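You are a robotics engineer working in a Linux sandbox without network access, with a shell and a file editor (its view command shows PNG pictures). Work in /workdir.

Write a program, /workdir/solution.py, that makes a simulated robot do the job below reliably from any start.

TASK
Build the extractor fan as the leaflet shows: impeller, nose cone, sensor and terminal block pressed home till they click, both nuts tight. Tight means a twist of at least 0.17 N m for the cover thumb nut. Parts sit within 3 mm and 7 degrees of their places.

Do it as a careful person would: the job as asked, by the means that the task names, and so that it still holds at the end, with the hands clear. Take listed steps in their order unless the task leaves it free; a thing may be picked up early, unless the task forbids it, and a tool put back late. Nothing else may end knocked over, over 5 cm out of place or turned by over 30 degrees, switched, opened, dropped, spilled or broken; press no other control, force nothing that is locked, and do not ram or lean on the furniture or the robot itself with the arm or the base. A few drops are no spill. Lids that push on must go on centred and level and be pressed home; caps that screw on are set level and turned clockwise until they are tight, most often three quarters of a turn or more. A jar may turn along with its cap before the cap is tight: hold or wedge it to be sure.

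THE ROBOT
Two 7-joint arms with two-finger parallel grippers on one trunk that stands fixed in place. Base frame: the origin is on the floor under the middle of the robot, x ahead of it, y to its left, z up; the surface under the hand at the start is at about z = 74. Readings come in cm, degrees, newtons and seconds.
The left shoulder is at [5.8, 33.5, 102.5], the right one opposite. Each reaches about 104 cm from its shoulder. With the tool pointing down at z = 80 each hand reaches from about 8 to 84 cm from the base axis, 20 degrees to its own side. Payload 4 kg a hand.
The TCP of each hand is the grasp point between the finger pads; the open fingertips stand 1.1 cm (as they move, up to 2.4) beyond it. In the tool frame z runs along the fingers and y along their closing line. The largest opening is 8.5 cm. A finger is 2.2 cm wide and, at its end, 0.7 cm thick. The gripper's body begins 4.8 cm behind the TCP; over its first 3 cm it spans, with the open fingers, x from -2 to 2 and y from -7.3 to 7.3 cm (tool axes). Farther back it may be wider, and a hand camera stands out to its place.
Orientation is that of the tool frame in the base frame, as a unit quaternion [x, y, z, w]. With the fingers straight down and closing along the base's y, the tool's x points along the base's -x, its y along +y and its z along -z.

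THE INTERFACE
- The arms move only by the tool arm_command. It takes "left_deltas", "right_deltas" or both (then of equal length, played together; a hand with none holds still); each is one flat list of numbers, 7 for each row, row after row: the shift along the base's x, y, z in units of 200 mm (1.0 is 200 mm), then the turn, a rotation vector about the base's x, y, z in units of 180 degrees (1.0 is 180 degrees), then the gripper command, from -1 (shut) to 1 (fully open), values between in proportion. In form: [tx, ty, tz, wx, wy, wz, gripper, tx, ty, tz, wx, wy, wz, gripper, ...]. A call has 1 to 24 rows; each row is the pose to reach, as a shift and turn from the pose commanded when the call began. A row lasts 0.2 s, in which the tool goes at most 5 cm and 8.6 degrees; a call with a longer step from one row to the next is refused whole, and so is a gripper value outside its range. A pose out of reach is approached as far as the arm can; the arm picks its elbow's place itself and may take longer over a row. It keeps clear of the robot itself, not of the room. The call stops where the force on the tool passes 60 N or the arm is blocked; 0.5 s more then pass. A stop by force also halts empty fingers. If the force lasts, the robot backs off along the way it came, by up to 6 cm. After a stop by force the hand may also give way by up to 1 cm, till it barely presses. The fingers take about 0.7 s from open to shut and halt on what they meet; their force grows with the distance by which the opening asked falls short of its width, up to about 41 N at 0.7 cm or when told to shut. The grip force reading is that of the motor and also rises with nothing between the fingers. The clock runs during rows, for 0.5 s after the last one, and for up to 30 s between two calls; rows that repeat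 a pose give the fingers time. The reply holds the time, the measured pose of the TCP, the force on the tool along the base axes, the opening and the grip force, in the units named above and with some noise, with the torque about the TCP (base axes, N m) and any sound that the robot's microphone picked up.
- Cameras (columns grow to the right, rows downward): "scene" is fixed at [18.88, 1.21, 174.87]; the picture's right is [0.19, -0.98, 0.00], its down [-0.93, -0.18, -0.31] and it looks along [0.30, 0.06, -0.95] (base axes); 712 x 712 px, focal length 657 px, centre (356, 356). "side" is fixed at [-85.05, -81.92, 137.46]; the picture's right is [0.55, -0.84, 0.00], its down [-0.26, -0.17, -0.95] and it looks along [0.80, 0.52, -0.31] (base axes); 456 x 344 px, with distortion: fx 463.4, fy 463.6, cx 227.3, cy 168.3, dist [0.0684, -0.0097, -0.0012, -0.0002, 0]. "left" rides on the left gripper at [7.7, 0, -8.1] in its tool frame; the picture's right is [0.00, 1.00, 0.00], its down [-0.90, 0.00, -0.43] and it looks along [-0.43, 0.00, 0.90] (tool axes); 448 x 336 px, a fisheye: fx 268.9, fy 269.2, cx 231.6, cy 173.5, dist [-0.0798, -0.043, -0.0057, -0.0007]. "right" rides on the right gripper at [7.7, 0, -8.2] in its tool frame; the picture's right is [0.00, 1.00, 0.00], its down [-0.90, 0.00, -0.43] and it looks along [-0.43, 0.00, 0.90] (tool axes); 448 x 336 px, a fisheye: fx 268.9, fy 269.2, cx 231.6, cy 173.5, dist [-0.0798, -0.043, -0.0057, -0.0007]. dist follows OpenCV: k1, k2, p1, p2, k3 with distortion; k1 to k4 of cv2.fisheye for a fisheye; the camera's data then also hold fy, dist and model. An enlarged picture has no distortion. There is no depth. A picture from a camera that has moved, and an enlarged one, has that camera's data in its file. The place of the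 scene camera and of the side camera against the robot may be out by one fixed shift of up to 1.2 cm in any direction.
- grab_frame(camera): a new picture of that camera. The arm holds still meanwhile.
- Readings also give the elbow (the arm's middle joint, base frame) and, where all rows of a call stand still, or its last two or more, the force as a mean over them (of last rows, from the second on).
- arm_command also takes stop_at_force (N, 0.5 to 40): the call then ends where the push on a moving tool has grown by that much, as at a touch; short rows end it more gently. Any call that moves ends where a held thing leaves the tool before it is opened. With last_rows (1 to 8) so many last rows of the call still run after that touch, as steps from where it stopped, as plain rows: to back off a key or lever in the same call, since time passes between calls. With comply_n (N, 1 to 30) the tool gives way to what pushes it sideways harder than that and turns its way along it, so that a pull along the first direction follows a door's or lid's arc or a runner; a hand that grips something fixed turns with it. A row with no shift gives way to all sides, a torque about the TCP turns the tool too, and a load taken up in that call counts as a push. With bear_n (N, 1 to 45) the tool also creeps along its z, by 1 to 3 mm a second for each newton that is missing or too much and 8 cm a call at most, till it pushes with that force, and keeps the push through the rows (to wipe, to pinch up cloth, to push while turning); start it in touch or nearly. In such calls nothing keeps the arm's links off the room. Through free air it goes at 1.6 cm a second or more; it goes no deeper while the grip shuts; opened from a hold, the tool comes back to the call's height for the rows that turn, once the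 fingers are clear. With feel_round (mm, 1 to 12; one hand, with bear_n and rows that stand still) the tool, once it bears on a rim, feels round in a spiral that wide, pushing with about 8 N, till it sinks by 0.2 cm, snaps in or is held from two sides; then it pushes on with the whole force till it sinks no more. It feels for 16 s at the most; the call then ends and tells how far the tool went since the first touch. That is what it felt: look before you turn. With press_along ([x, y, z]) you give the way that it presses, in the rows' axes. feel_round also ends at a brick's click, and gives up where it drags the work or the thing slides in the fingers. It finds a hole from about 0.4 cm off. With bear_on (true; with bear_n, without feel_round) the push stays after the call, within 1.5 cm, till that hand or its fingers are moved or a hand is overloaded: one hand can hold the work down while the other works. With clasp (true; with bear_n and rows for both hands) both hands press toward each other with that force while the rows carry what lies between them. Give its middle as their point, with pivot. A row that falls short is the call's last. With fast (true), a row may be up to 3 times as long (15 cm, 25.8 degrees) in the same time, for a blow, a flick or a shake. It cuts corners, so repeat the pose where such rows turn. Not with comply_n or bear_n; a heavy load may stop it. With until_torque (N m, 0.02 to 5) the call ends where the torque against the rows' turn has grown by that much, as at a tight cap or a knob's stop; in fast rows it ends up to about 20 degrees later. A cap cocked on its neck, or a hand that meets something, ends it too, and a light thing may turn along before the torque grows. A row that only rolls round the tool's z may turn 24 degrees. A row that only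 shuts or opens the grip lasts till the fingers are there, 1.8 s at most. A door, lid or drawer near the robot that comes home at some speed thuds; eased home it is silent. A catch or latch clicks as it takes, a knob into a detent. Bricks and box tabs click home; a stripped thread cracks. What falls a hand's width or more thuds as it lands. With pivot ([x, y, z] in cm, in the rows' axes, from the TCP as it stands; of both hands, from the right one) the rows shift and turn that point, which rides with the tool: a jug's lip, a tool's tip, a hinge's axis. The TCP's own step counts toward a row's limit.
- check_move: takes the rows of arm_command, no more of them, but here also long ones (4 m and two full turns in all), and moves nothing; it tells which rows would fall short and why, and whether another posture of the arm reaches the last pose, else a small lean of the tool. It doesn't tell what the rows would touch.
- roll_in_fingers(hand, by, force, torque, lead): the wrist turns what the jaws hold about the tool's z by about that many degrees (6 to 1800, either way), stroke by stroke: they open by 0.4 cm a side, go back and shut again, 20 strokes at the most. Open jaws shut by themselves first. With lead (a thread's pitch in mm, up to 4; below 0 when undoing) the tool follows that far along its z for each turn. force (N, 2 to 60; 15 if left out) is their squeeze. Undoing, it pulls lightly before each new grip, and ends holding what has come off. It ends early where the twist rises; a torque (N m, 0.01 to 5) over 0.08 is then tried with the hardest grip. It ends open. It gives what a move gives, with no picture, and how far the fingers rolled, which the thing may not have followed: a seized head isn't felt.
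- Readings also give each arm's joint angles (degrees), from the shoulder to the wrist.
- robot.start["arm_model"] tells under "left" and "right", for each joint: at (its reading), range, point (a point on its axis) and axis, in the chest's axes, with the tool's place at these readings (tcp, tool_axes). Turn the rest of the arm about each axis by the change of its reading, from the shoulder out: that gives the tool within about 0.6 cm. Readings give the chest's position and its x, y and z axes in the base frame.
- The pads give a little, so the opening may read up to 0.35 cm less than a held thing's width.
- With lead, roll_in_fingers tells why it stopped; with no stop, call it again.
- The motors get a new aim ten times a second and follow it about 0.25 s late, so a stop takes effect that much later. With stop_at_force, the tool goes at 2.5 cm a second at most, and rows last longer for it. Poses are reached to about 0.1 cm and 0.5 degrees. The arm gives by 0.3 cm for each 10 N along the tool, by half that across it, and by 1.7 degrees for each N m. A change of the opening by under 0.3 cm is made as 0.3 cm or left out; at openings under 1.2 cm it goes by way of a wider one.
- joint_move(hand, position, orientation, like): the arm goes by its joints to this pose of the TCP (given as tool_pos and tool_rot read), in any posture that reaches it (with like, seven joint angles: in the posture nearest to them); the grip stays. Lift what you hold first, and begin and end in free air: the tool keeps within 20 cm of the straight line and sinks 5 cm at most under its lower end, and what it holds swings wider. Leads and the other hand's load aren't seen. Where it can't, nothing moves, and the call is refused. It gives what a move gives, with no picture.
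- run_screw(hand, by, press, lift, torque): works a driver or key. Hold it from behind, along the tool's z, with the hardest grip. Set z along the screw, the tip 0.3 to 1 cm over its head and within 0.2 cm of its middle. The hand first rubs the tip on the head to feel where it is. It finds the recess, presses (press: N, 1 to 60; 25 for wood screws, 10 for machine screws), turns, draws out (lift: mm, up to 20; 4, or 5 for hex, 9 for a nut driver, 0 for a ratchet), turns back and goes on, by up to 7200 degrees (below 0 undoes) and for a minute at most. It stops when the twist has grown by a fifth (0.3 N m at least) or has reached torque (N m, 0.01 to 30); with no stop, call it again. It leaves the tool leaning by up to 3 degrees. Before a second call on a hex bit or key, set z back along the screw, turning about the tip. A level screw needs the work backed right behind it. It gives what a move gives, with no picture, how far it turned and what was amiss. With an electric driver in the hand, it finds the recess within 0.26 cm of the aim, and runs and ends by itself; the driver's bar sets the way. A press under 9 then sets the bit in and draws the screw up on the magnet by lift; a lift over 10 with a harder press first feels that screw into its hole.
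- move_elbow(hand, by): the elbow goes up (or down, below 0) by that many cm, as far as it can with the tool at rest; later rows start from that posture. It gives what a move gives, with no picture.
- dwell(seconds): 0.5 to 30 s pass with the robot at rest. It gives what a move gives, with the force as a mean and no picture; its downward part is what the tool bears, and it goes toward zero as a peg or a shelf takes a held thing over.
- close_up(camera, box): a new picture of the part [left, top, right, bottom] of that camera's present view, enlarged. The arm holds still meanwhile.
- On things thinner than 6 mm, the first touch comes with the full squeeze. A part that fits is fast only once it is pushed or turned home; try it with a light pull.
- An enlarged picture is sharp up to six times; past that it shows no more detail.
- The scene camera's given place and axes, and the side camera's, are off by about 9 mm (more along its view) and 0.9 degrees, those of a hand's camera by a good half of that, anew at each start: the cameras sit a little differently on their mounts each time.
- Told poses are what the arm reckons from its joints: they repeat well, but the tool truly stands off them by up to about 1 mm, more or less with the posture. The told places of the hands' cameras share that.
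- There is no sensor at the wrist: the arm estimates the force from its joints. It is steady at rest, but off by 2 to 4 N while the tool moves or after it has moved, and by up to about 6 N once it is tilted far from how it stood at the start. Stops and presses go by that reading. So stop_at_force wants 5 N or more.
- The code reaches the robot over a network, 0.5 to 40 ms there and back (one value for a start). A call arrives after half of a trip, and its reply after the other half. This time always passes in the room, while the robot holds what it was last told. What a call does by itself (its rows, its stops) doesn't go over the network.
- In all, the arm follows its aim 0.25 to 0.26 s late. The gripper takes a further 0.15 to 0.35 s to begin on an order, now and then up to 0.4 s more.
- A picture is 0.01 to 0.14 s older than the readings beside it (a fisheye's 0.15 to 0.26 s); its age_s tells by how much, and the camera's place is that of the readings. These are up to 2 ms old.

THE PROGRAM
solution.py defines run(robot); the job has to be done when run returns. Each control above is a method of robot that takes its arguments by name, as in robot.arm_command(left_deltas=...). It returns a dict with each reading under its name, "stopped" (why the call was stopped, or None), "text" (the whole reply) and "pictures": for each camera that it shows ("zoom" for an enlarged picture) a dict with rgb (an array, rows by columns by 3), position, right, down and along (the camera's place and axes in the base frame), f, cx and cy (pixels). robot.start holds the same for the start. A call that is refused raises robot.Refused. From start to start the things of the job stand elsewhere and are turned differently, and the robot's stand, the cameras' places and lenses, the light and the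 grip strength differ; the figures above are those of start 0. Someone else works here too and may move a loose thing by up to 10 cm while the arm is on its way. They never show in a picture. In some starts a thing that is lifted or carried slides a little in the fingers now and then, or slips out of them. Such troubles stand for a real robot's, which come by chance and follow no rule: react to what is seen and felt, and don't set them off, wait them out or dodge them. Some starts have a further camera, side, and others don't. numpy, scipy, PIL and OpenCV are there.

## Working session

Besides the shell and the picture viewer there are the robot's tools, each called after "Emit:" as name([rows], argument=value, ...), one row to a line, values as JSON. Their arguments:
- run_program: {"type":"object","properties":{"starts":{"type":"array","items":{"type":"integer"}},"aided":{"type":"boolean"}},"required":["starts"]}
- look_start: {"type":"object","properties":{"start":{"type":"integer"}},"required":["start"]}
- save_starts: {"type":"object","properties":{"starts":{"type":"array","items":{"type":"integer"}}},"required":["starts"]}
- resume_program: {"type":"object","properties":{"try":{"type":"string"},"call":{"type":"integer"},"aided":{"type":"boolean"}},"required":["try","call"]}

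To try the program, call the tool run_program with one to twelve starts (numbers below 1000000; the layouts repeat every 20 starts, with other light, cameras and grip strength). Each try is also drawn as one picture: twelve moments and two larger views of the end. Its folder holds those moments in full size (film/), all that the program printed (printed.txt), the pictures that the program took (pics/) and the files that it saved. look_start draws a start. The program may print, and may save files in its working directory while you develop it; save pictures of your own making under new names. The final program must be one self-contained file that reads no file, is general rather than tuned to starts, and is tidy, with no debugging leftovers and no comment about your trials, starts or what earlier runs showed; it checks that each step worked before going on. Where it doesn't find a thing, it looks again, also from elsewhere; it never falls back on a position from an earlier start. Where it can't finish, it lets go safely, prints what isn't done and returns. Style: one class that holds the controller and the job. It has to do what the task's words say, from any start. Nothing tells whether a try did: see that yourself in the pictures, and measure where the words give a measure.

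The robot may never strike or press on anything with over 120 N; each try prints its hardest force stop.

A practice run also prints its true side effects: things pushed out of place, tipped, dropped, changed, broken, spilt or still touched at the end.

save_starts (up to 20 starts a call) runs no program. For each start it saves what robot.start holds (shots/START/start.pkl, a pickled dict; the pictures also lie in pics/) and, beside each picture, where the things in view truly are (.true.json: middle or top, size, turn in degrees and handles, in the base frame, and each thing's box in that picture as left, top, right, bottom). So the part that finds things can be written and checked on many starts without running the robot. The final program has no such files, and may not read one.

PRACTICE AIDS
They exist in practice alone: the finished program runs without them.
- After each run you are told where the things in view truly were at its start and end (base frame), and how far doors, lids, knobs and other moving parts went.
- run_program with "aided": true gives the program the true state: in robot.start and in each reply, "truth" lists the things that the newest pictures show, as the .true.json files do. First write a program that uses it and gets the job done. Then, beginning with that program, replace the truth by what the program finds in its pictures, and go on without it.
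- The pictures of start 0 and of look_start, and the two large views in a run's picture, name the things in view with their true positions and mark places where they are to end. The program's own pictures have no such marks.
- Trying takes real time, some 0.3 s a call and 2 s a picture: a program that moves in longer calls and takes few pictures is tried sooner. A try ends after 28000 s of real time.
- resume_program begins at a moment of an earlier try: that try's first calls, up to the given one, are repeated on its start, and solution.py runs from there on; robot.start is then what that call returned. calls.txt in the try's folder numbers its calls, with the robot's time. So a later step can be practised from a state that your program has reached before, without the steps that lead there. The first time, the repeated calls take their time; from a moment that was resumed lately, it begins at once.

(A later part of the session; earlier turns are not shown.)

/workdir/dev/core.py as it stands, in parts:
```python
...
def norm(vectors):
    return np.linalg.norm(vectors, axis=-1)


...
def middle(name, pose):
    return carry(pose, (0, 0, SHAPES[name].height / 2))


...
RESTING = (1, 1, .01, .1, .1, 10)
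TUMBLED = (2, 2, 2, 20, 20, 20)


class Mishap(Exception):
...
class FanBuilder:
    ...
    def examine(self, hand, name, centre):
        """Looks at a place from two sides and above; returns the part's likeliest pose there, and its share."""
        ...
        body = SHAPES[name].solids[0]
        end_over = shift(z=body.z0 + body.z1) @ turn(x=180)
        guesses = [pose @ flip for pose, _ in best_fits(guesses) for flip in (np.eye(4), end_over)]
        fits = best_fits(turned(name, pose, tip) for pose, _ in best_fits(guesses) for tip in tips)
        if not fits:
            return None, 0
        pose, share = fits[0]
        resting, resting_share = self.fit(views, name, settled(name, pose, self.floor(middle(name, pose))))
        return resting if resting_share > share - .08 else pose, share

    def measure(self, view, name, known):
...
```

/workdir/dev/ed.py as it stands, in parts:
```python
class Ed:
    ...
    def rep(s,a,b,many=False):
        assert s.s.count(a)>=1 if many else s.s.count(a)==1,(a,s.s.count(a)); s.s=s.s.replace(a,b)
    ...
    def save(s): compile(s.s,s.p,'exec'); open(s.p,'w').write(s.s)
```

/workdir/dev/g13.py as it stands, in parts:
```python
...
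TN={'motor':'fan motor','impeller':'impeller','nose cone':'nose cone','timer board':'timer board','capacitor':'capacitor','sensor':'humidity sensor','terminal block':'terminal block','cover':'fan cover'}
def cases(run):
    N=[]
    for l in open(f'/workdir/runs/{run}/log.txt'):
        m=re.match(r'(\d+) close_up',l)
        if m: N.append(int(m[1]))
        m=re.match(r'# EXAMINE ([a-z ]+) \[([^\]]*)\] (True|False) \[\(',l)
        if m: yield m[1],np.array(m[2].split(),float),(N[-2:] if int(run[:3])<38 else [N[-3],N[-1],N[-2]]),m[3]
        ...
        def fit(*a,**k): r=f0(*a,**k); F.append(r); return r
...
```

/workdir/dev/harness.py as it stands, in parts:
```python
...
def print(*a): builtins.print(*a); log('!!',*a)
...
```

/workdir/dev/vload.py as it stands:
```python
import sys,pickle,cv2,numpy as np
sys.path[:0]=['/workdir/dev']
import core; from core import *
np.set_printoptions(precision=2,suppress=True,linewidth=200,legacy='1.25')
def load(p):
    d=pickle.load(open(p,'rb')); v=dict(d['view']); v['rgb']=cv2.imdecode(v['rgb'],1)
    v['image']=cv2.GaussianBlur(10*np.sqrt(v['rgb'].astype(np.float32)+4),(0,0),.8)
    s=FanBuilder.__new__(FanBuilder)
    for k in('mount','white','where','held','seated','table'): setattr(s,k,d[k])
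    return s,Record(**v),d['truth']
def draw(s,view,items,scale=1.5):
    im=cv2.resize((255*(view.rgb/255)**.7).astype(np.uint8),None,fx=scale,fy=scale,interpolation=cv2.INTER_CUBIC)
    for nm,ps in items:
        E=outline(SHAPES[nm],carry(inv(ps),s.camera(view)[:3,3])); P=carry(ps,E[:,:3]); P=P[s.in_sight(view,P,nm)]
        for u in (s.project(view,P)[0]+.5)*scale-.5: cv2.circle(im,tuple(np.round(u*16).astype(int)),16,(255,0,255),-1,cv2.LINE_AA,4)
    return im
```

View /workdir/runs/046_start107/d0080.jpg

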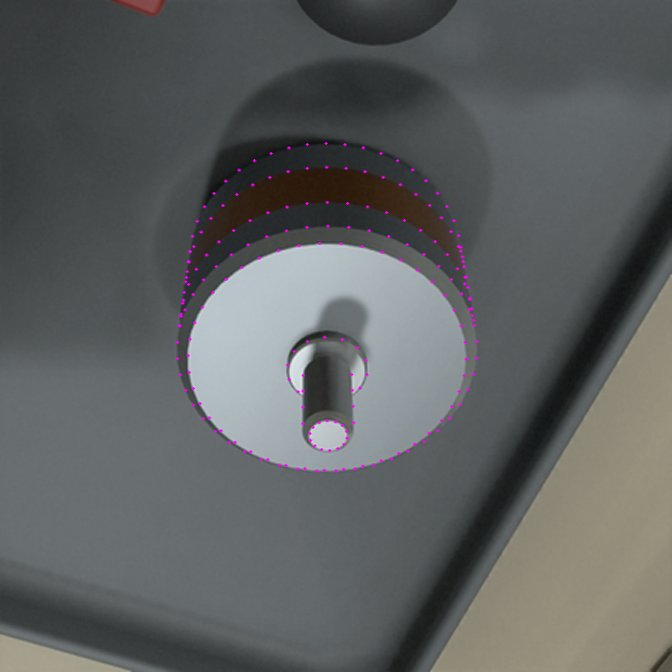

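View /workdir/runs/046_start107/d0083.jpg

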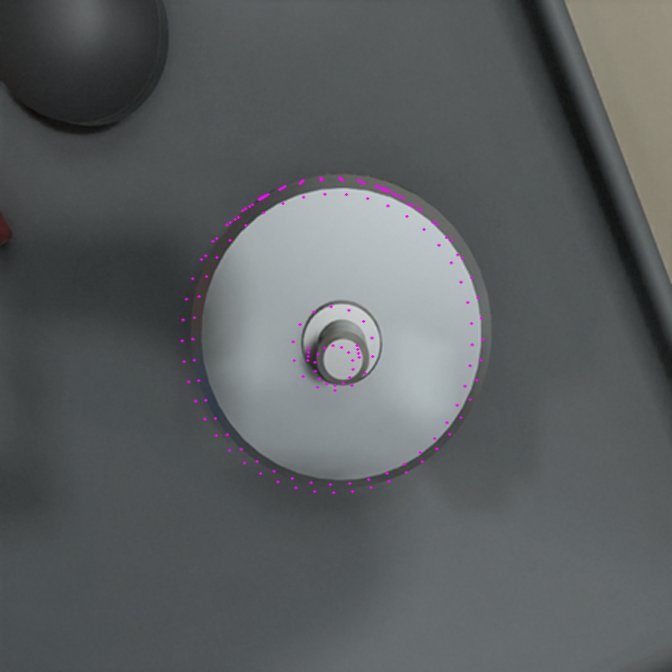

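```bash
cd /workdir; sed -n 1,95p runs/046_start107/log.txt | cut -c1-200; cat dev/g16.py; cat dev/g13.py; cat dev/g17.py
```

```text
# UNWIND left
1 arm_command {'left_deltas': 1} t=1.2 pos=[50.24, 30.89, 105.69] F=[-0.4, 0.0, -0.1] T=[-0.01, -0.03, 0.0] w=8.53 g=0.0 q=[-39.5, 40.8, -83.0, 80.4, 40.6, 92.7, 141.0]
2 joint_move {'hand': 'left', 'position': [38.011877002809584, 41.962314285560126, 105.99833509881348], 'like': [-78.4, 16.3, -78.5, 98.6, 16.3, 78.5, -2.9], 'orientation': [0.9999997636304528, -0.000
# UNWIND right
3 arm_command {'right_deltas': 1} t=9.8 pos=[45.34, -7.38, 103.15] F=[0.1, -0.4, 0.1] T=[0.04, -0.01, -0.01] w=8.53 g=0.0 q=[22.0, 24.0, -16.9, 79.8, 7.0, 77.2, 141.1]
4 joint_move {'hand': 'right', 'position': [38.01306903308127, -41.93795493411591, 106.00145490196192], 'like': [-78.4, 16.3, -78.5, 98.6, 16.3, 78.5, -2.9], 'orientation': [0.9999997799751263, 0.0005
5 arm_command {'right_deltas': 20} t=22.1 pos=[44.46, 2.02, 107.23] F=[-1.8, 0.1, -0.1] T=[-0.15, -0.33, 0.04] w=8.53 g=0.0 q=[16.7, 31.6, -56.3, 74.3, 38.9, 82.7, -71.3]
6 dwell {'seconds': 0.5}
7 close_up {'camera': 'right', 'box': [123, 22, 339, 247]}
# scan[find_plate] plate [0.63 0.23] | err[-0.1  -0.2   0.05] yaw=-83.0 tilt=0 foot=74.0
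# fit[find_plate] plate 0.89 [-0.05 -0.06  0.01] [-0.2  0.2 -1.5] | err[-0.15 -0.26  0.06] yaw=-83.0 tilt=0 foot=74.0
8 arm_command {'right_deltas': 5} t=30.6 pos=[40.11, 5.35, 98.0] F=[-1.7, -1.2, 1.8] T=[0.2, -0.4, 0.11] w=8.53 g=0.1 q=[19.4, 41.5, -56.0, 76.3, 34.1, 79.3, -74.7]
9 dwell {'seconds': 0.5}
10 close_up {'camera': 'right', 'box': [149, 46, 315, 215]}
11 arm_command {'right_deltas': 5} t=34.3 pos=[37.11, 5.4, 89.02] F=[-0.3, -0.9, 0.5] T=[0.06, -0.07, 0.19] w=8.53 g=0.1 q=[36.8, 35.6, -41.4, 105.5, 60.7, 55.4, -111.7]
12 dwell {'seconds': 0.5}
13 close_up {'camera': 'right', 'box': [126, 68, 340, 283]}
14 arm_command {'right_deltas': 14} t=40.0 pos=[40.27, 5.45, 87.11] F=[-0.6, -0.2, 0.5] T=[-0.13, -0.28, 0.13] w=8.53 g=0.0 q=[15.2, 55.8, -66.5, 85.7, 52.5, 73.3, -7.9]
15 dwell {'seconds': 0.5}
16 close_up {'camera': 'right', 'box': [116, 46, 347, 280]}
17 arm_command {'right_deltas': 13} t=45.5 pos=[40.26, 10.67, 90.1] F=[-1.1, -0.8, 0.1] T=[0.04, -0.23, 0.18] w=8.53 g=0.1 q=[39.9, 56.4, -43.1, 57.0, 39.4, 92.8, -76.3]
18 dwell {'seconds': 0.5}
19 close_up {'camera': 'right', 'box': [141, 48, 344, 253]}
20 arm_command {'right_deltas': 3} t=48.7 pos=[40.26, 5.56, 87.07] F=[-1.0, 0.1, -0.2] T=[-0.12, -0.16, 0.08] w=8.53 g=0.0 q=[20.5, 48.8, -51.8, 85.5, 40.5, 65.9, -79.7]
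21 dwell {'seconds': 0.5}
22 close_up {'camera': 'right', 'box': [116, 46, 348, 281]}
23 arm_command {'right_deltas': 3} t=52.1 pos=[40.33, 0.6, 90.06] F=[0.8, 0.8, 1.0] T=[-0.28, 0.05, 0.15] w=8.53 g=0.0 q=[-1.6, 41.6, -61.6, 102.4, 36.5, 47.4, -72.1]
24 dwell {'seconds': 0.5}
25 close_up {'camera': 'right', 'box': [121, 47, 325, 254]}
26 arm_command {'right_deltas': 13} t=57.5 pos=[40.28, 5.58, 86.97] F=[-1.2, 0.3, -0.2] T=[-0.13, -0.28, 0.02] w=8.53 g=0.1 q=[30.0, 41.9, -31.3, 86.1, 23.8, 58.6, -147.3]
27 dwell {'seconds': 0.5}
28 close_up {'camera': 'right', 'box': [117, 45, 349, 281]}
# fit[calibrate] plate 0.87 [ 0.   -0.   -0.01] [-0. -0.  0.] | err[0.04 0.01 0.05] yaw=-83.0 tilt=0 foot=74.0
# mount 8 [-0.15 -0.19  0.  ] [ 0.01 -0.17  0.06] table 74.00 bright 102.80 noise 0.32
29 arm_command {'right_deltas': 15} t=63.7 pos=[37.79, -21.44, 107.26] F=[-1.7, -0.2, 0.2] T=[-0.13, -0.28, 0.03] w=8.53 g=0.0 q=[-30.5, -6.7, -48.2, 107.2, -1.0, 63.6, -17.6]
30 dwell {'seconds': 0.5}
31 close_up {'camera': 'right', 'box': [125, 24, 341, 249]}
# scan[find_tray] parts tray [0.96 0.6 ] | err[ -1.36 -53.99  -0.1 ] yaw=-79.0 tilt=0 foot=74.0
# fit[find_tray] parts tray 0.76 [ 0.23  0.13 -0.01] [ 0.   0.  -0.5] | err[ -1.13 -53.85  -0.11] yaw=-79.0 tilt=0 foot=74.0
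32 arm_command {'right_deltas': 9} t=67.9 pos=[37.94, -42.03, 106.02] F=[-1.2, 0.1, -0.5] T=[-0.07, -0.23, 0.14] w=8.53 g=0.1 q=[-41.0, 4.7, -27.1, 99.6, 2.2, 76.1, 13.7]
# UNWIND right
33 arm_command {'right_deltas': 1} t=68.6 pos=[37.96, -42.0, 106.01] F=[-1.1, 0.9, -0.1] T=[-0.16, -0.18, 0.15] w=8.53 g=0.1 q=[-40.9, 4.7, -27.2, 99.6, 2.3, 76.0, 13.5]
34 joint_move {'hand': 'right', 'position': [38.01306903308127, -41.93795493411591, 106.00145490196192], 'like': [-78.4, 16.3, -78.5, 98.6, 16.3, 78.5, -2.9], 'orientation': [0.9999997799751263, 0.000
35 arm_command {'left_deltas': 16} t=75.1 pos=[34.83, 5.52, 107.21] F=[1.2, -1.0, 1.7] T=[0.19, 0.07, 0.18] w=8.53 g=0.1 q=[-83.0, -10.6, -122.4, 96.1, 0.1, 67.4, -40.4]
36 dwell {'seconds': 0.5}
37 close_up {'camera': 'left', 'box': [122, 22, 339, 248]}
# scan[find_plate] plate [0.75 0.25] | err[-0.16  0.21  0.05] yaw=-83.0 tilt=0 foot=74.0
# fit[find_plate] plate 0.88 [ 0.1  -0.13  0.63] [ 0.5 -0.1  0.5] | err[-0.07  0.08  0.68] yaw=-83.0 tilt=0 foot=74.0
38 arm_command {'left_deltas': 5} t=84.2 pos=[40.29, 5.7, 98.57] F=[1.2, -1.5, 1.6] T=[0.16, 0.09, -0.08] w=8.53 g=0.0 q=[-111.0, -27.3, -129.7, 91.4, -21.8, 71.5, -14.9]
39 dwell {'seconds': 0.5}
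40 close_up {'camera': 'left', 'box': [149, 45, 314, 214]}
41 arm_command {'left_deltas': 5} t=87.9 pos=[37.27, 5.55, 89.23] F=[1.2, 0.4, 1.1] T=[-0.05, 0.12, -0.18] w=8.53 g=0.1 q=[-82.3, -30.9, -117.6, 122.1, -25.3, 25.1, -22.2]
42 dwell {'seconds': 0.5}
43 close_up {'camera': 'left', 'box': [122, 67, 338, 283]}
44 arm_command {'left_deltas': 14} t=93.6 pos=[40.26, 5.57, 86.99] F=[0.6, -0.2, 0.5] T=[-0.08, -0.02, -0.05] w=8.53 g=0.1 q=[-103.0, -46.7, -111.3, 101.7, -47.6, 66.3, -73.3]
45 dwell {'seconds': 0.5}
46 close_up {'camera': 'left', 'box': [114, 43, 349, 282]}
47 arm_command {'left_deltas': 13} t=99.0 pos=[40.31, 10.59, 90.05] F=[2.7, 0.4, -1.3] T=[0.05, 0.09, -0.14] w=8.53 g=0.0 q=[-126.0, -26.6, -132.5, 113.1, -44.0, 54.2, 18.5]
48 dwell {'seconds': 0.5}
49 close_up {'camera': 'left', 'box': [137, 45, 344, 255]}
50 arm_command {'left_deltas': 3} t=102.3 pos=[40.23, 5.51, 87.0] F=[1.4, 0.0, 1.5] T=[-0.09, 0.09, -0.01] w=8.53 g=0.1 q=[-111.5, -38.0, -129.4, 101.7, -34.4, 57.2, -4.4]
51 dwell {'seconds': 0.5}
52 close_up {'camera': 'left', 'box': [114, 42, 349, 282]}
53 arm_command {'left_deltas': 3} t=105.8 pos=[40.21, 0.58, 90.03] F=[1.0, -1.1, 0.1] T=[0.08, 0.08, 0.04] w=8.53 g=0.0 q=[-103.7, -47.9, -124.8, 81.3, -25.2, 76.4, -21.7]
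54 dwell {'seconds': 0.5}
55 close_up {'camera': 'left', 'box': [118, 44, 325, 254]}
56 arm_command {'left_deltas': 13} t=111.3 pos=[40.27, 5.58, 87.03] F=[2.1, -0.3, 0.9] T=[-0.04, 0.17, 0.08] w=8.53 g=0.1 q=[-124.6, -32.1, -150.6, 102.0, -19.7, 51.3, 62.6]
57 dwell {'seconds': 0.5}
58 close_up {'camera': 'left', 'box': [113, 42, 349, 282]}
# fit[calibrate] plate 0.86 [ 0. -0.  0.] [0. 0. 0.] | err[-0.1  -0.01  0.09] yaw=-83.0 tilt=0 foot=74.0
# mount 8 [-0.18 -0.21  0.55] [-0.15  0.26  0.86] table 74.04 bright 109.83 noise 0.24
59 arm_command {'left_deltas': 15} t=117.6 pos=[37.74, 32.53, 107.3] F=[1.4, -0.6, 0.1] T=[0.08, 0.01, 0.04] w=8.53 g=0.1 q=[-121.0, 12.5, -129.9, 110.1, 12.5, 64.3, -12.6]
60 dwell {'seconds': 0.5}
61 close_up {'camera': 'left', 'box': [121, 22, 339, 249]}
# scan[find_tray] parts tray [0.97 0.49] | err[ 0.   -0.01 -0.06] yaw=-79.0 tilt=0 foot=74.0
# fit[find_tray] parts tray 1.00 [-0.04  0.16 -0.01] [0.  0.  0.4] | err[-0.04  0.15 -0.07] yaw=-79.0 tilt=0 foot=74.0
# scan[<lambda>] impeller [0.23] | err[ -3.53 -47.95   0.01] yaw=-79.0 tilt=0 foot=74.4
# scan[<lambda>] impeller [1.5] | err[-0.14  0.05  0.06] yaw=-79.0 tilt=0 foot=74.4
# scan[<genexpr>] cover [0.88 0.69 0.68] | err[ 0.02  0.1  -0.05] yaw=-89.0 tilt=0 foot=74.4
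# fit[take_stock] cover 0.93 [-0.   -0.04  0.  ] [-0. -0.  0.] | err[ 0.02  0.06 -0.05] yaw=-89.0 tilt=0 foot=74.4
# scan[<genexpr>] first nut [0.88 0.87 0.3 ] | err[-0.03  0.05 -0.03] yaw=-134.0 tilt=0 foot=74.4
# fit[take_stock] first nut 0.84 [ 0.05 -0.    0.  ] [-0.  0. -0.] | err[ 0.02  0.04 -0.03] yaw=-134.0 tilt=0 foot=74.4
# scan[<genexpr>] second nut [0.87 0.3  0.3 ] | err[-0.03  0.05 -0.03] yaw=-22.0 tilt=0 foot=74.4
# fit[take_stock] second nut 0.83 [ 0.04 -0.    0.  ] [0.  0.  3.2] | err[ 0.01  0.04 -0.03] yaw=-22.0 tilt=0 foot=74.4
# scan[<genexpr>] impeller [1.5  0.99 0.64] | err[-0.14  0.05  0.07] yaw=-79.0 tilt=0 foot=74.4
# fit[take_stock] impeller 0.89 [ 0.01  0.   -0.  ] [ 0. -0.  1.] | err[-0.13  0.06  0.07] yaw=-79.0 tilt=0 foot=74.4
# scan[<genexpr>] timer board [0.96 0.39 0.32] | err[-0.34 -0.15  0.04] yaw=-79.0 tilt=0 foot=74.4
# fit[take_stock] timer board 0.84 [ 0.15 -0.01 -0.  ] [ 0.  0. -0.] | err[-0.19 -0.16  0.04] yaw=-79.0 tilt=0 foot=74.4
# scan[<genexpr>] terminal block [1.8  0.91 0.53] | err[-0.14 -0.15  0.02] yaw=-13.0 tilt=90 foot=74.4
# fit[take_stock] terminal block 0.89 [-0.02  0.02 -0.  ] [ 0.  -0.   0.7] | err[-0.16 -0.12  0.02] yaw=-13.0 tilt=90 foot=74.4
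# scan[<genexpr>] capacitor [1.22 0.87 0.52] | err[-0.04  0.15  0.04] yaw=-65.0 tilt=0 foot=74.4
# fit[take_stock] capacitor 0.74 [-0.05 -0.09 -0.  ] [ 0.  -0.   8.5] | err[-0.09  0.06  0.04] yaw=-65.0 tilt=0 foot=74.4
# scan[<genexpr>] sensor [1.7  1.14 1.04] | err[-0.14  0.05  0.02] yaw=-153.0 tilt=90 foot=74.4
# fit[take_stock] sensor 0.95 [-0.06 -0.05 -0.  ] [-0.  0. -1.] | err[-0.2   0.    0.02] yaw=-153.0 tilt=90 foot=74.4
# scan[<genexpr>] motor [0.85 0.48 0.4 ] | err[-0.34 -0.05  0.04] yaw=-79.0 tilt=0 foot=74.4
from g13 import *
run,n=sys.argv[1],int(sys.argv[2])
for name,c,N,was in cases(run):
    if N[1]!=n: continue
    s,v1,T=load(f'/workdir/runs/{run}/view{N[1]:04d}.pkl'); v0=load(f'/workdir/runs/{run}/view{N[0]:04d}.pkl')[1]
    V=iter([v0,load(f'/workdir/runs/{run}/view{N[2]:04d}.pkl')[1] if int(run[:3])>37 else v0,v1]); s.look=lambda *a:next(V); s.bearing=lambda *a:0; s.where.pop(name,None)
    L=T['nuts'] if 'nut' in name else [T[TN[name]]]; t=min(L,key=lambda t:norm(c-t['centre'])); print(t)
    f0=s.fit; F=[]; import os
    def fit(*a,**k):
        r=f0(*a,**k); F.append(r); r[1]>float(os.environ.get("TH",0)) and print(len(F),'guess',middle(name,a[2])-t['centre'],a[2][:3,2],'->',middle(name,r[0])-t['centre'],r[0][:3,2],round(r[1],2)); return r
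    s.fit=fit; p,sh=s.examine('left',name,c)
    Image.fromarray(np.hstack([draw(s,v,[(name,p)],1.5) for v in(v0,v1)])).save('/tmp/ex.png')
"""g13.py run... : redo every examine offline"""
from vload import *
import re,time,glob,os
from PIL import Image
TN={'motor':'fan motor','impeller':'impeller','nose cone':'nose cone','timer board':'timer board','capacitor':'capacitor','sensor':'humidity sensor','terminal block':'terminal block','cover':'fan cover'}
def cases(run):
    N=[]
    for l in open(f'/workdir/runs/{run}/log.txt'):
        m=re.match(r'(\d+) close_up',l)
        if m: N.append(int(m[1]))
        m=re.match(r'# EXAMINE ([a-z ]+) \[([^\]]*)\] (True|False) \[\(',l)
        if m: yield m[1],np.array(m[2].split(),float),(N[-2:] if int(run[:3])<38 else [N[-3],N[-1],N[-2]]),m[3]
if __name__=='__main__':
  for run in sys.argv[1:]:
    seen=[]
    for name,c,N,was in cases(run):
        s,v1,T=load(f'/workdir/runs/{run}/view{N[1]:04d}.pkl'); v0=load(f'/workdir/runs/{run}/view{N[0]:04d}.pkl')[1]
        V=iter([v0,load(f'/workdir/runs/{run}/view{N[2]:04d}.pkl')[1] if int(run[:3])>37 else v0,v1]); s.look=lambda *a:next(V); s.bearing=lambda *a:0; s.where.pop(name,None)
        L=T['nuts'] if 'nut' in name else [T[TN[name]]]; t=min(L,key=lambda t:norm(c-t['centre'])); there=norm((c-t['centre'])[:2])
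        key=(name,tuple(np.round(c/2)),tuple(np.round(t['centre'])) if there<4 else 0)
        if key in seen or there>4 and was=='False' and (len(seen)%4 or os.environ.get('POS')): seen.append(key); continue
        seen.append(key); F=[]; f0=s.fit
        def fit(*a,**k): r=f0(*a,**k); F.append(r); return r
        s.fit=fit; t0=time.process_time(); p,shr=s.examine('left',name,c); r=shr>=.55; dt=time.process_time()-t0
        sh=sorted([round(float(x[1]),2) for x in F if norm(middle(name,x[0])-c)<4])[::-1]
        msg=f'{run} {N[1]} {name} off={there:.1f} was={was} now={r} {sh[:4]} {dt:.0f}s'
        if r:
            msg+=f" err={norm(middle(name,p)-t['centre']):.2f} tilt={np.degrees(np.arccos(np.clip(p[2,2],-1,1))):.0f}/{t['tilt']}"
            Image.fromarray(np.hstack([draw(s,v,[(name,p)],1) for v in(v0,v1)])).save(f'/tmp/ex_{run}_{N[1]}.jpg')
        print(msg,flush=True)
from vload import *
def state(p):
    s=FanBuilder.__new__(FanBuilder); st=pickle.load(open(p,'rb')); s.__dict__.update(st); return s
if __name__=='__main__':
    import glob
    M=sorted(glob.glob('/workdir/runs/043_start27/mark_*.pkl'),key=lambda p:int(p.split('_')[-1][:-4]))
    s=state(M[3]); import re
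    L=open('/workdir/runs/043_start27/log.txt').read().split('\n'); i=next(i for i,l in enumerate(L) if 'SHOVE' in l)
    N=[int(l.split()[0]) for l in L[:i] if 'close_up' in l][-3:]; V=iter([load(f'/workdir/runs/043_start27/view{n:04d}.pkl')[1] for n in N])
    s.look=lambda *a:next(V); s.where.pop('motor',None); p,sh=s.examine('left','motor',np.array([40.19,5.36,76.42])); s.where['motor']=p
    pickle.dump(s.where,open('/tmp/w27.pkl','wb')); print(M[3],sh,carry(inv(s.where['plate']),middle('motor',p)),p[:3,2])
    for t,w,c in s.flat_grasps('left','motor',p)[::5]: print(carry(inv(s.where['plate']),t[:3,3]),round(azimuth(t[:,0])),round(w,2),round(s.crowding(t,w,['motor']),2),s.strain('left',t))
```

```bash
cd /workdir/dev; cat > g18.py <<'EOF'
"""g18.py run... : examine offline; joint share against per-view refit share, for true and false places"""
from g13 import *
for run in sys.argv[1:]:
    seen=[]
    for name,c,N,was in cases(run):
        try:
            s,v1,T=load(f'/workdir/runs/{run}/view{N[1]:04d}.pkl'); v0=load(f'/workdir/runs/{run}/view{N[0]:04d}.pkl')[1]; v2=load(f'/workdir/runs/{run}/view{N[2]:04d}.pkl')[1]
        except Exception as e: continue
        views=[v0,v2,v1]
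        V=iter(views); s.look=lambda *a:next(V); s.bearing=lambda *a:0; s.where.pop(name,None)
        L=T['nuts'] if 'nut' in name else [T[TN[name]]]; t=min(L,key=lambda t:norm(c-t['centre'])); there=norm((c-t['centre'])[:2])
        key=(name,tuple(np.round(c/3)),tuple(np.round(t['centre'])) if there<4 else 0)
        if key in seen: continue
        seen.append(key)
        p,shr=s.examine('left',name,c)
        if p is None: print(run,N[1],name,f'off={there:.1f} none',flush=True); continue
        own=[s.fit([v],name,p,(.001,)*3+(.01,)*3,.06)[1] for v in views]
        re_=[s.fit([v],name,p,(.1,.1,.1,.5,.5,1),.2)[1] for v in views]
        print(f"{run} {N[1]} {name} off={there:.1f} err={norm(middle(name,p)-t['centre']):.2f} tilt={np.degrees(np.arccos(np.clip(p[2,2],-1,1))):.0f}/{t['tilt']} share {shr:.2f} own {np.round(own,2)} refit {np.round(re_,2)} {np.mean(re_):.2f}",flush=True)
EOF
ls ../runs | tr '\n' ' '; grep -l EXAMINE ../runs/0{38,39,4}*/log.txt | xargs grep -c EXAMINE
OMP_NUM_THREADS=1 timeout 500 python3 g18.py 046_start107 | head -12
```

```text
002_start1 003_start1 004_start1 005_start1 006_start1 007_start1 008_start0 009_start0 010_start0 011_start0 012_start0 013_start0 014_start0 015_start0 016_start0 017_start0 018_start1 018_start3 018_start4 018_start5 019_start3 020_start3 021_start4 022_start4 023_start4 024_start1 024_start5 025_start2 025_start9 026_start10 026_start2 026_start6 027_start6 028_start11 028_start2 028_start7 028_start8 029_start11 030_start11 031_start2 032_start2 033_start12 033_start13 033_start14 033_start15 034_start16 034_start17 034_start18 034_start19 035_start17 036_start20 036_start21 037_start23 037_start24 037_start25 037_start26 038_start25 039_start24 040_start23 041_start26 042_start21 043_start27 043_start28 043_start29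 043_start30 044_start100 044_start101 044_start102 044_start103 045_start101 046_start104 046_start105 046_start106 046_start107 046_start108 046_start109 046_start110 046_start111 046_start112 046_start113 046_start114 046_start115 ../runs/038_start25/log.txt:2
../runs/039_start24/log.txt:2
../runs/040_start23/log.txt:3
../runs/041_start26/log.txt:6
../runs/042_start21/log.txt:12
../runs/043_start27/log.txt:147
../runs/043_start28/log.txt:146
../runs/043_start29/log.txt:52
../runs/043_start30/log.txt:182
../runs/045_start101/log.txt:5
../runs/046_start105/log.txt:1
../runs/046_start106/log.txt:1
../runs/046_start107/log.txt:111
../runs/046_start108/log.txt:2
../runs/046_start110/log.txt:2
../runs/046_start113/log.txt:3
046_start107 86 motor off=0.1 err=0.12 tilt=0/0 share 0.56 own [0.92 0.44 0.31] refit [0.9  0.56 0.83] 0.76
046_start107 95 motor off=15.7 err=17.46 tilt=90/0 share 0.21 own [0.22 0.13 0.19] refit [0.19 0.22 0.19] 0.20
046_start107 104 motor off=17.4 err=17.56 tilt=0/0 share 0.34 own [0.23 0.42 0.25] refit [0.22 0.53 0.33] 0.36
046_start107 125 motor off=15.1 err=16.70 tilt=172/0 share 0.23 own [0.04 0.4  0.27] refit [0.09 0.4  0.27] 0.25
046_start107 134 motor off=6.8 err=4.44 tilt=90/0 share 0.18 own [0.18 0.18 0.15] refit [0.2  0.19 0.18] 0.19
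046_start107 146 motor off=37.8 err=40.33 tilt=137/0 share 0.31 own [0.28 0.24 0.33] refit [0.29 0.28 0.37] 0.31
046_start107 155 motor off=6.5 err=6.15 tilt=0/0 share 0.21 own [0.08 0.21 0.16] refit [0.11 0.27 0.14] 0.17
046_start107 164 motor off=7.6 err=6.11 tilt=158/0 share 0.24 own [0.16 0.41 0.18] refit [0.2  0.42 0.2 ] 0.27
046_start107 176 motor off=26.1 err=27.55 tilt=114/0 share 0.24 own [0.4  0.15 0.07] refit [0.41 0.18 0.09] 0.23
046_start107 185 motor off=19.0 err=19.02 tilt=66/0 share 0.23 own [0.47 0.12 0.09] refit [0.46 0.12 0.13] 0.23
046_start107 198 motor off=30.0 err=33.55 tilt=16/0 share 0.28 own [0.43 0.37 0.14] refit [0.32 0.34 0.17] 0.28
046_start107 207 motor off=5.7 err=4.35 tilt=137/0 share 0.20 own [0.28 0.19 0.04] refit [0.34 0.19 0.05] 0.19Traceback (most recent call last):
  File "/workdir/dev/g18.py", line 19, in <module>
    print(f"{run} {N[1]} {name} off={there:.1f} err={norm(middle(name,p)-t['centre']):.2f} tilt={np.degrees(np.arccos(np.clip(p[2,2],-1,1))):.0f}/{t['tilt']} share {shr:.2f} own {np.round(own,2)} refit {np.round(re_,2)} {np.mean(re_):.2f}",flush=True)
    ~~~~~^^^^^^^^^^^^^^^^^^^^^^^^^^^^^^^^^^^^^^^^^^^^^^^^^^^^^^^^^^^^^^^^^^^^^^^^^^^^^^^^^^^^^^^^^^^^^^^^^^^^^^^^^^^^^^^^^^^^^^^^^^^^^^^^^^^^^^^^^^^^^^^^^^^^^^^^^^^^^^^^^^^^^^^^^^^^^^^^^^^^^^^^^^^^^^^^^^^^^^^^^^^^^^^^^^^^^^^^^^^^^^^^^^^^^^^^^^^^^^^^^^
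BrokenPipeError: [Errno 32] Broken pipe
Exception ignored on flushing sys.stdout:
BrokenPipeError: [Errno 32] Broken pipe
```

```bash
cd /workdir/dev; (OMP_NUM_THREADS=1 timeout 560 python3 g18.py 038_start25 039_start24 040_start23 041_start26 042_start21 045_start101 046_start105 046_start106 046_start108 046_start110 046_start113 043_start29 > /tmp/a.txt 2>&1 &  OMP_NUM_THREADS=1 timeout 560 python3 g18.py 043_start27 043_start28 043_start30 > /tmp/b.txt 2>&1; wait); cat /tmp/a.txt /tmp/b.txt | awk '{for(i=1;i<=NF;i++) if($i=="share" && $(i+1)>0.42) print}' | cut -c1-150; wc -l /tmp/a.txt /tmp/b.txt
```

```text
038_start25 104 motor off=0.2 err=0.09 tilt=29/29 share 0.85 own [0.86 0.84 0.85] refit [0.86 0.82 0.85] 0.84
039_start24 164 motor off=2.1 err=0.10 tilt=137/138 share 0.74 own [0.81 0.86 0.54] refit [0.88 0.93 0.81] 0.87
040_start23 394 motor off=0.4 err=0.09 tilt=137/137 share 0.80 own [0.66 0.86 0.81] refit [0.88 0.9  0.84] 0.87
041_start26 155 motor off=7.6 err=7.37 tilt=137/97 share 0.43 own [0.4  0.46 0.29] refit [0.38 0.54 0.27] 0.40
041_start26 197 motor off=0.2 err=0.09 tilt=96/97 share 0.79 own [0.64 0.84 0.92] refit [0.94 0.92 0.93] 0.93
042_start21 684 cover off=0.2 err=0.13 tilt=3/3 share 0.86 own [0.94 0.7  0.94] refit [0.94 0.95 0.94] 0.94
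042_start21 717 cover off=0.3 err=0.11 tilt=5/5 share 0.92 own [0.94 0.88 0.93] refit [0.95 0.95 0.93] 0.94
042_start21 762 cover off=1.0 err=0.07 tilt=16/16 share 0.95 own [0.93 0.96 0.96] refit [0.94 0.96 0.97] 0.96
042_start21 809 first nut off=0.1 err=0.05 tilt=0/3 share 0.75 own [0.77 0.52 0.83] refit [0.81 0.76 0.86] 0.81
042_start21 851 first nut off=23.2 err=25.20 tilt=72/53 share 0.48 own [0.71 0.35 0.3 ] refit [0.73 0.38 0.42] 0.51
042_start21 860 first nut off=1.6 err=0.08 tilt=54/53 share 0.65 own [0.56 0.79 0.51] refit [0.73 0.82 0.91] 0.82
042_start21 938 first nut off=0.2 err=0.11 tilt=180/180 share 0.68 own [0.64 0.43 0.89] refit [0.74 0.76 0.92] 0.81
042_start21 1067 second nut off=0.2 err=0.15 tilt=90/90 share 0.75 own [0.79 0.6  0.7 ] refit [0.91 0.85 0.75] 0.83
042_start21 1129 second nut off=2.3 err=0.10 tilt=3/0 share 0.72 own [0.81 0.77 0.57] refit [0.79 0.77 0.77] 0.78
045_start101 459 first nut off=0.1 err=0.13 tilt=0/0 share 0.78 own [0.68 0.82 0.85] refit [0.91 0.81 0.91] 0.88
045_start101 514 second nut off=18.2 err=20.08 tilt=67/0 share 0.44 own [0.   0.22 0.52] refit [0.   0.23 0.49] 0.24
043_start27 95 motor off=2.6 err=0.05 tilt=159/159 share 0.81 own [0.93 0.95 0.52] refit [0.92 0.96 0.91] 0.93
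043_start27 148 motor off=0.4 err=0.12 tilt=160/159 share 0.81 own [0.89 0.83 0.67] refit [0.91 0.9  0.94] 0.92
043_start27 325 motor off=2.5 err=0.15 tilt=159/159 share 0.85 own [0.83 0.79 0.96] refit [0.89 0.87 0.95] 0.90
043_start27 342 motor off=2.6 err=0.10 tilt=158/158 share 0.87 own [0.88 0.85 0.88] refit [0.88 0.86 0.93] 0.89
043_start27 360 motor off=3.6 err=0.18 tilt=159/159 share 0.89 own [0.96 0.85 0.85] refit [0.96 0.89 0.85] 0.90
043_start27 527 motor off=1.3 err=0.09 tilt=90/90 share 0.88 own [0.87 0.82 0.91] refit [0.89 0.83 0.93] 0.88
043_start27 665 impeller off=0.1 err=0.08 tilt=0/0 share 0.87 own [0.88 0.88 0.87] refit [0.88 0.9  0.9 ] 0.89
043_start27 698 impeller off=0.1 err=0.10 tilt=1/1 share 0.84 own [0.86 0.9  0.77] refit [0.89 0.92 0.88] 0.90
043_start27 731 impeller off=0.1 err=0.06 tilt=2/2 share 0.76 own [0.88 0.86 0.52] refit [0.87 0.92 0.87] 0.89
043_start27 788 nose cone off=0.2 err=0.07 tilt=90/90 share 0.81 own [0.88 0.68 0.85] refit [0.95 0.82 0.86] 0.88
043_start27 837 nose cone off=3.6 err=1.35 tilt=98/108 share 0.46 own [0.36 0.54 0.42] refit [0.39 0.51 0.55] 0.48
043_start27 885 nose cone off=31.3 err=33.38 tilt=65/108 share 0.48 own [0.72 0.15 0.22] refit [0.73 0.25 0.11] 0.36
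043_start27 942 nose cone off=39.3 err=40.29 tilt=105/108 share 0.49 own [0.84 0.58 0.1 ] refit [0.94 0.66 0.15] 0.58
  26 /tmp/a.txt
  24 /tmp/b.txt
  50 total
```

```bash
cd /workdir/dev; cat ed.py; python3 - <<'EOF'
from ed import *
e=Ed()
e.rep("""        return resting if resting_share > share - .08 else pose, share
""","""        pose = resting if resting_share > share - .08 else pose
        return pose, max(share, np.mean([self.fit([view], name, pose, ONE_VIEW, .2)[1] for view in views]))
""")
e.rep("""TUMBLED = (2, 2, 2, 20, 20, 20)
""","""TUMBLED = (2, 2, 2, 20, 20, 20)
ONE_VIEW = (.1, .1, .1, .5, .5, 1)      # the arm's own error, which differs from view to view
""")
e.save()
EOF
grep -n "ONE_VIEW" core.py; cd ..; for s in 108 113 106; do echo == $s; grep -n -B14 "^!! Trouble" runs/046_start$s/log.txt | cut -c1-210; done
```

```text
class Ed:
    def __init__(s,p='/workdir/dev/core.py'): s.p=p; s.s=open(p).read()
    def rep(s,a,b,many=False):
        assert s.s.count(a)>=1 if many else s.s.count(a)==1,(a,s.s.count(a)); s.s=s.s.replace(a,b)
    def between(s,a,b,new):
        i=s.s.index(a); j=s.s.index(b,i); s.s=s.s[:i]+new+s.s[j:]
    def save(s): compile(s.s,s.p,'exec'); open(s.p,'w').write(s.s)
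404:ONE_VIEW = (.1, .1, .1, .5, .5, 1)      # the arm's own error, which differs from view to view
1025:        return pose, max(share, np.mean([self.fit([view], name, pose, ONE_VIEW, .2)[1] for view in views]))
== 108
219-# fit[check_load] timer board 0.28 [0.07 0.01 0.01] [ 0.  -0.4 -0.6] | err[ 0.01 -0.16  0.76] yaw=-98.0 tilt=0 foot=79.0
220-# fit[check_load] timer board 0.69 [-0.08  0.01  0.56] [0.1 4.6 0.7] | err[ 0.03 -0.01  0.2 ] yaw=-98.0 tilt=0 foot=79.0
221-# LOAD timer board | err[ 0.03 -0.01  0.2 ] yaw=-98.0 tilt=0 foot=79.0
222-147 close_up {'camera': 'left', 'box': [162, 87, 311, 236]}
223-# fit[check_plate] plate 0.81 [ 0.04 -0.   -0.  ] [-0.  -0.  -0.1] | err[ 0.1  -0.09  0.13] yaw=-98.0 tilt=0 foot=74.0
224-148 arm_command {'left_deltas': 1} t=262.7 pos=[41.63, -4.59, 84.97] F=[1.1, -1.5, -0.3] T=[0.08, 0.14, 0.03] w=5.0 g=49.6 q=[-113.0, -46.0, -142.4, 83.6, -25.3, 62.0, 72.8]
225-149 arm_command {'left_deltas': 11, 'stop_at_force': 8} t=265.4 pos=[41.5, -4.62, 81.12] F=[0.1, -0.3, 0.6] T=[0.0, 0.0, 0.17] w=5.0 g=49.0 q=[-113.2, -49.2, -143.2, 85.5, -27.9, 57.5, 73.9]
226-150 arm_command {'left_deltas': 11, 'stop_at_force': 8} t=268.4 pos=[41.52, -4.63, 79.91] F=[0.3, -1.2, 1.0] T=[0.2, 0.06, 0.24] w=5.0 g=48.8 q=[-113.4, -50.3, -143.5, 86.0, -28.8, 56.1, 74.4] || stopped in
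227-151 arm_command {'left_deltas': 1} t=269.8 pos=[41.51, -4.63, 79.91] F=[0.3, -1.5, 0.7] T=[0.2, 0.05, 0.23] w=5.76 g=0.2 q=[-113.4, -50.3, -143.5, 86.0, -28.8, 56.1, 74.4]
228-152 arm_command {'left_deltas': 3} t=270.9 pos=[41.51, -4.62, 82.89] F=[1.2, 1.7, -1.5] T=[-0.23, 0.15, -0.07] w=5.76 g=0.0 q=[-112.6, -47.9, -141.9, 84.8, -27.5, 59.7, 73.7]
229-153 dwell {'seconds': 0.5}
230-154 close_up {'camera': 'left', 'box': [169, 110, 303, 244]}
231-# fit[standing_proud] timer board 0.40 [-0.02 -0.02 -0.05] [ 0.  -0.8  3. ] | err[ 0.09 -0.01  0.03] yaw=-98.0 tilt=5 foot=74.5
232-# fit[standing_proud] timer board 0.44 [-0.03 -0.11  0.18] [ 2.4 -0.7  1.1] | err[ 0.08 -0.1   0.86] yaw=-98.0 tilt=5 foot=74.5
233:!! Trouble: the timer board is not in its seat.
== 113
340-229 arm_command {'left_deltas': 16} t=395.6 pos=[53.58, 25.15, 82.32] F=[0.8, 0.9, 1.2] T=[-0.14, -0.03, 0.27] w=8.47 g=0.1 q=[-21.1, 50.7, -52.7, 95.8, 46.8, 58.0, -57.7]
341-230 arm_command {'left_deltas': 16} t=399.3 pos=[58.09, 27.86, 82.34] F=[-0.1, 2.0, -0.1] T=[-0.3, -0.01, 0.15] w=8.47 g=0.0 q=[-27.8, 63.9, -70.0, 86.3, 61.3, 73.7, 35.1]
342-231 dwell {'seconds': 0.5}
343-232 close_up {'camera': 'left', 'box': [186, 163, 287, 264]}
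344-# fit[find_top] terminal block 1.00 [ 0.15 -0.06  0.01] [0.1 0.  0.2] | err[ 0.15 -0.06  0.05] yaw=6.0 tilt=90 foot=74.4
345-# marks 0.56
346-# choose present left terminal block turning_grasps 1.90 open 3.66 hd -84 lean -30 strain 0.00
347-# choose pick left terminal block turning_grasps 1.90 open 3.66 hd -84 lean -30 strain 0.00
348-233 arm_command {'left_deltas': 8} t=402.5 pos=[58.19, 28.67, 79.64] F=[1.0, 1.8, 2.1] T=[-0.18, 0.22, 0.15] w=3.65 g=0.2 q=[-4.6, 66.1, -52.9, 77.1, 68.6, 90.4, 25.4]
349-234 dwell {'seconds': 0.5}
350-235 close_up {'camera': 'left', 'box': [179, 127, 296, 244]}
351-# fit[pick] terminal block 0.96 [-0.02 -0.05  0.  ] [ 0.  -0.  -0.2] | err[ 0.13 -0.11  0.05] yaw=6.0 tilt=90 foot=74.4
352-236 arm_command {'left_deltas': 1} t=404.3 pos=[58.12, 28.56, 79.7] F=[0.9, 1.9, 2.0] T=[-0.21, 0.21, 0.08] w=3.65 g=0.0 q=[-4.7, 66.0, -53.0, 77.3, 68.5, 90.3, 25.2]
353-237 arm_command {'left_deltas': 8, 'stop_at_force': 10} t=406.4 pos=[58.14, 29.59, 77.6] F=[2.4, -3.6, 8.3] T=[-0.58, 0.4, 0.29] w=3.65 g=0.0 q=[-6.7, 67.5, -53.3, 79.4, 70.6, 87.7, 24.3]
354:!! Trouble: the fingers met something at the terminal block.
--
592-352 arm_command {'right_deltas': 1} t=630.7 pos=[53.23, 13.07, 83.77] F=[0.9, -0.5, 0.7] T=[-0.06, 0.21, -0.05] w=4.07 g=0.0 q=[29.2, 65.9, -48.0, 48.3, 43.8, 79.1, -61.7]
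593-353 arm_command {'right_deltas': 3} t=631.9 pos=[53.22, 13.03, 86.47] F=[-0.2, -0.4, -1.9] T=[-0.14, 0.08, -0.08] w=4.07 g=0.0 q=[29.7, 64.2, -48.0, 46.4, 42.7, 81.9, -60.7]
594-354 dwell {'seconds': 0.5}
595-355 close_up {'camera': 'right', 'box': [82, 26, 376, 319]}
596-# fit[standing_proud] cover 0.96 [0.01 0.03 0.08] [-0.3  0.2 -0.2] | err[-0.07 -0.09 -0.01] yaw=-88.0 tilt=0 foot=74.5
597-# fit[standing_proud] cover 0.96 [ 0.01  0.03 -0.52] [-0.3  0.2 -0.2] | err[-0.07 -0.09 -0.01] yaw=-88.0 tilt=0 foot=74.5
598-356 dwell {'seconds': 0.5}
599-# MARK install first nut 356 t 634.10 cpu 108.76
600-# choose present right first nut seating_grasps 0.70 open 3.90 hd 0 lean 0 strain 0.08
601-# choose pick right first nut seating_grasps 0.70 open 3.90 hd 0 lean 0 strain 0.08
602-357 arm_command {'right_deltas': 13} t=639.0 pos=[44.27, -10.59, 80.34] F=[1.2, -0.4, 0.9] T=[-0.08, 0.32, -0.08] w=3.8 g=0.0 q=[-0.5, 47.7, -48.9, 104.7, 46.7, 49.8, -71.1]
603-358 dwell {'seconds': 0.5}
604-359 close_up {'camera': 'right', 'box': [171, 138, 279, 247]}
605-# fit[pick] first nut LOST 0.24 | err[-3.5   8.65 -0.07] yaw=-136.0 tilt=180 foot=74.4
606:!! Trouble: the first nut is not where it was.
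--
808-442 dwell {'seconds': 0.5}
809-443 close_up {'camera': 'right', 'box': [132, 84, 321, 273]}
810-# nut end | err[-0.01 -0.02 -0.06] yaw=-131.0 tilt=0 foot=81.3 | err[ 0.01 -0.05 -0.09] yaw=-88.0 tilt=0 foot=74.5
811-444 dwell {'seconds': 0.5}
812-# MARK install second nut 444 t 935.50 cpu 136.46
813-# choose present right second nut seating_grasps 2.19 open 3.90 hd 71 lean 12 strain 0.00
814-# choose pick right second nut seating_grasps 2.19 open 3.90 hd 71 lean 12 strain 0.00
815-445 arm_command {'right_deltas': 13} t=940.3 pos=[47.51, -20.14, 80.57] F=[0.4, -0.3, 1.0] T=[0.01, 0.2, 0.06] w=4.03 g=0.0 q=[-8.7, 36.9, -25.9, 113.7, 10.5, 26.3, 50.2]
816-446 dwell {'seconds': 0.5}
817-447 close_up {'camera': 'right', 'box': [174, 138, 280, 244]}
818-# fit[pick] second nut 0.61 [ 0.04  0.15 -0.  ] [-0.  -0.   1.2] | err[ 0.1   0.19 -0.07] yaw=-136.0 tilt=180 foot=74.4
819-448 arm_command {'right_deltas': 1} t=942.6 pos=[47.58, -20.05, 80.56] F=[-0.5, -0.1, 1.1] T=[-0.05, 0.07, -0.01] w=4.03 g=0.1 q=[-8.5, 36.9, -25.8, 113.5, 10.6, 26.4, 50.1]
820-449 arm_command {'right_deltas': 7, 'stop_at_force': 10} t=944.5 pos=[47.77, -19.54, 77.97] F=[0.9, 1.4, 0.8] T=[-0.26, 0.19, 0.15] w=4.03 g=0.0 q=[-6.4, 40.3, -23.8, 113.7, 11.9, 22.8, 49.3]
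821-450 arm_command {'right_deltas': 1} t=945.8 pos=[47.92, -19.53, 78.35] F=[0.5, -0.2, 6.1] T=[0.11, 0.08, 0.03] w=1.33 g=39.2 q=[-6.6, 39.9, -24.0, 113.6, 11.8, 23.2, 49.4]
822:!! Trouble: the fingers missed the second nut.
== 106
498-339 arm_command {'right_deltas': 11} t=596.4 pos=[47.38, -30.76, 86.59] F=[2.0, -2.0, -0.3] T=[0.2, 0.38, -0.32] w=4.83 g=0.1 q=[-29.5, 37.1, -48.9, 106.5, 34.7, 52.8, -46.1]
499-340 dwell {'seconds': 0.5}
500-341 close_up {'camera': 'right', 'box': [82, 27, 373, 317]}
501-# fit[pick] cover 0.94 [-0.   -0.05  0.01] [0.  0.1 0.1] | err[-0.03  0.1  -0.06] yaw=-100.0 tilt=0 foot=74.4
502-342 arm_command {'right_deltas': 1} t=598.2 pos=[47.45, -30.84, 86.64] F=[2.4, -2.0, -0.6] T=[0.19, 0.46, -0.26] w=4.83 g=0.1 q=[-29.7, 37.1, -49.0, 106.4, 34.7, 52.8, -45.9]
503-343 arm_command {'right_deltas': 8, 'stop_at_force': 10} t=600.4 pos=[47.42, -30.86, 83.73] F=[0.7, -0.5, 0.4] T=[-0.14, 0.09, 0.04] w=4.83 g=0.1 q=[-27.7, 39.5, -45.9, 108.3, 37.4, 48.5, -48.0]
504-344 arm_command {'right_deltas': 1} t=602.2 pos=[47.42, -30.85, 83.74] F=[1.3, -0.5, 0.4] T=[-0.22, 0.03, 0.08] w=3.39 g=44.0 q=[-27.7, 39.5, -45.9, 108.3, 37.4, 48.6, -48.0]
505-345 dwell {'seconds': 0.5}
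506-346 close_up {'camera': 'right', 'box': [77, 31, 376, 334]}
507-# fit[pick] cover 0.94 [ 0.01 -0.    0.01] [ 0.  0. -0.] | err[-0.02  0.1  -0.05] yaw=-100.0 tilt=0 foot=74.4
508-347 arm_command {'right_deltas': 3} t=604.4 pos=[47.35, -30.83, 85.74] F=[0.0, -1.3, -1.4] T=[-0.04, 0.1, -0.2] w=3.39 g=43.6 q=[-28.9, 37.5, -47.5, 107.2, 35.1, 51.2, -46.2]
509-348 dwell {'seconds': 0.5}
510-# MARK insert 348 t 605.40 cpu 92.31
511-349 arm_command {'right_deltas': 13} t=606.8 pos=[47.41, -30.81, 91.0] F=[2.0, -0.3, -1.8] T=[-0.14, 0.37, -0.09] w=0.0 g=34.5 q=[-32.0, 33.2, -52.1, 103.2, 30.3, 58.8, -42.2] || stopped in row 4 (right han
512:!! Trouble: the cover left the fingers.
```

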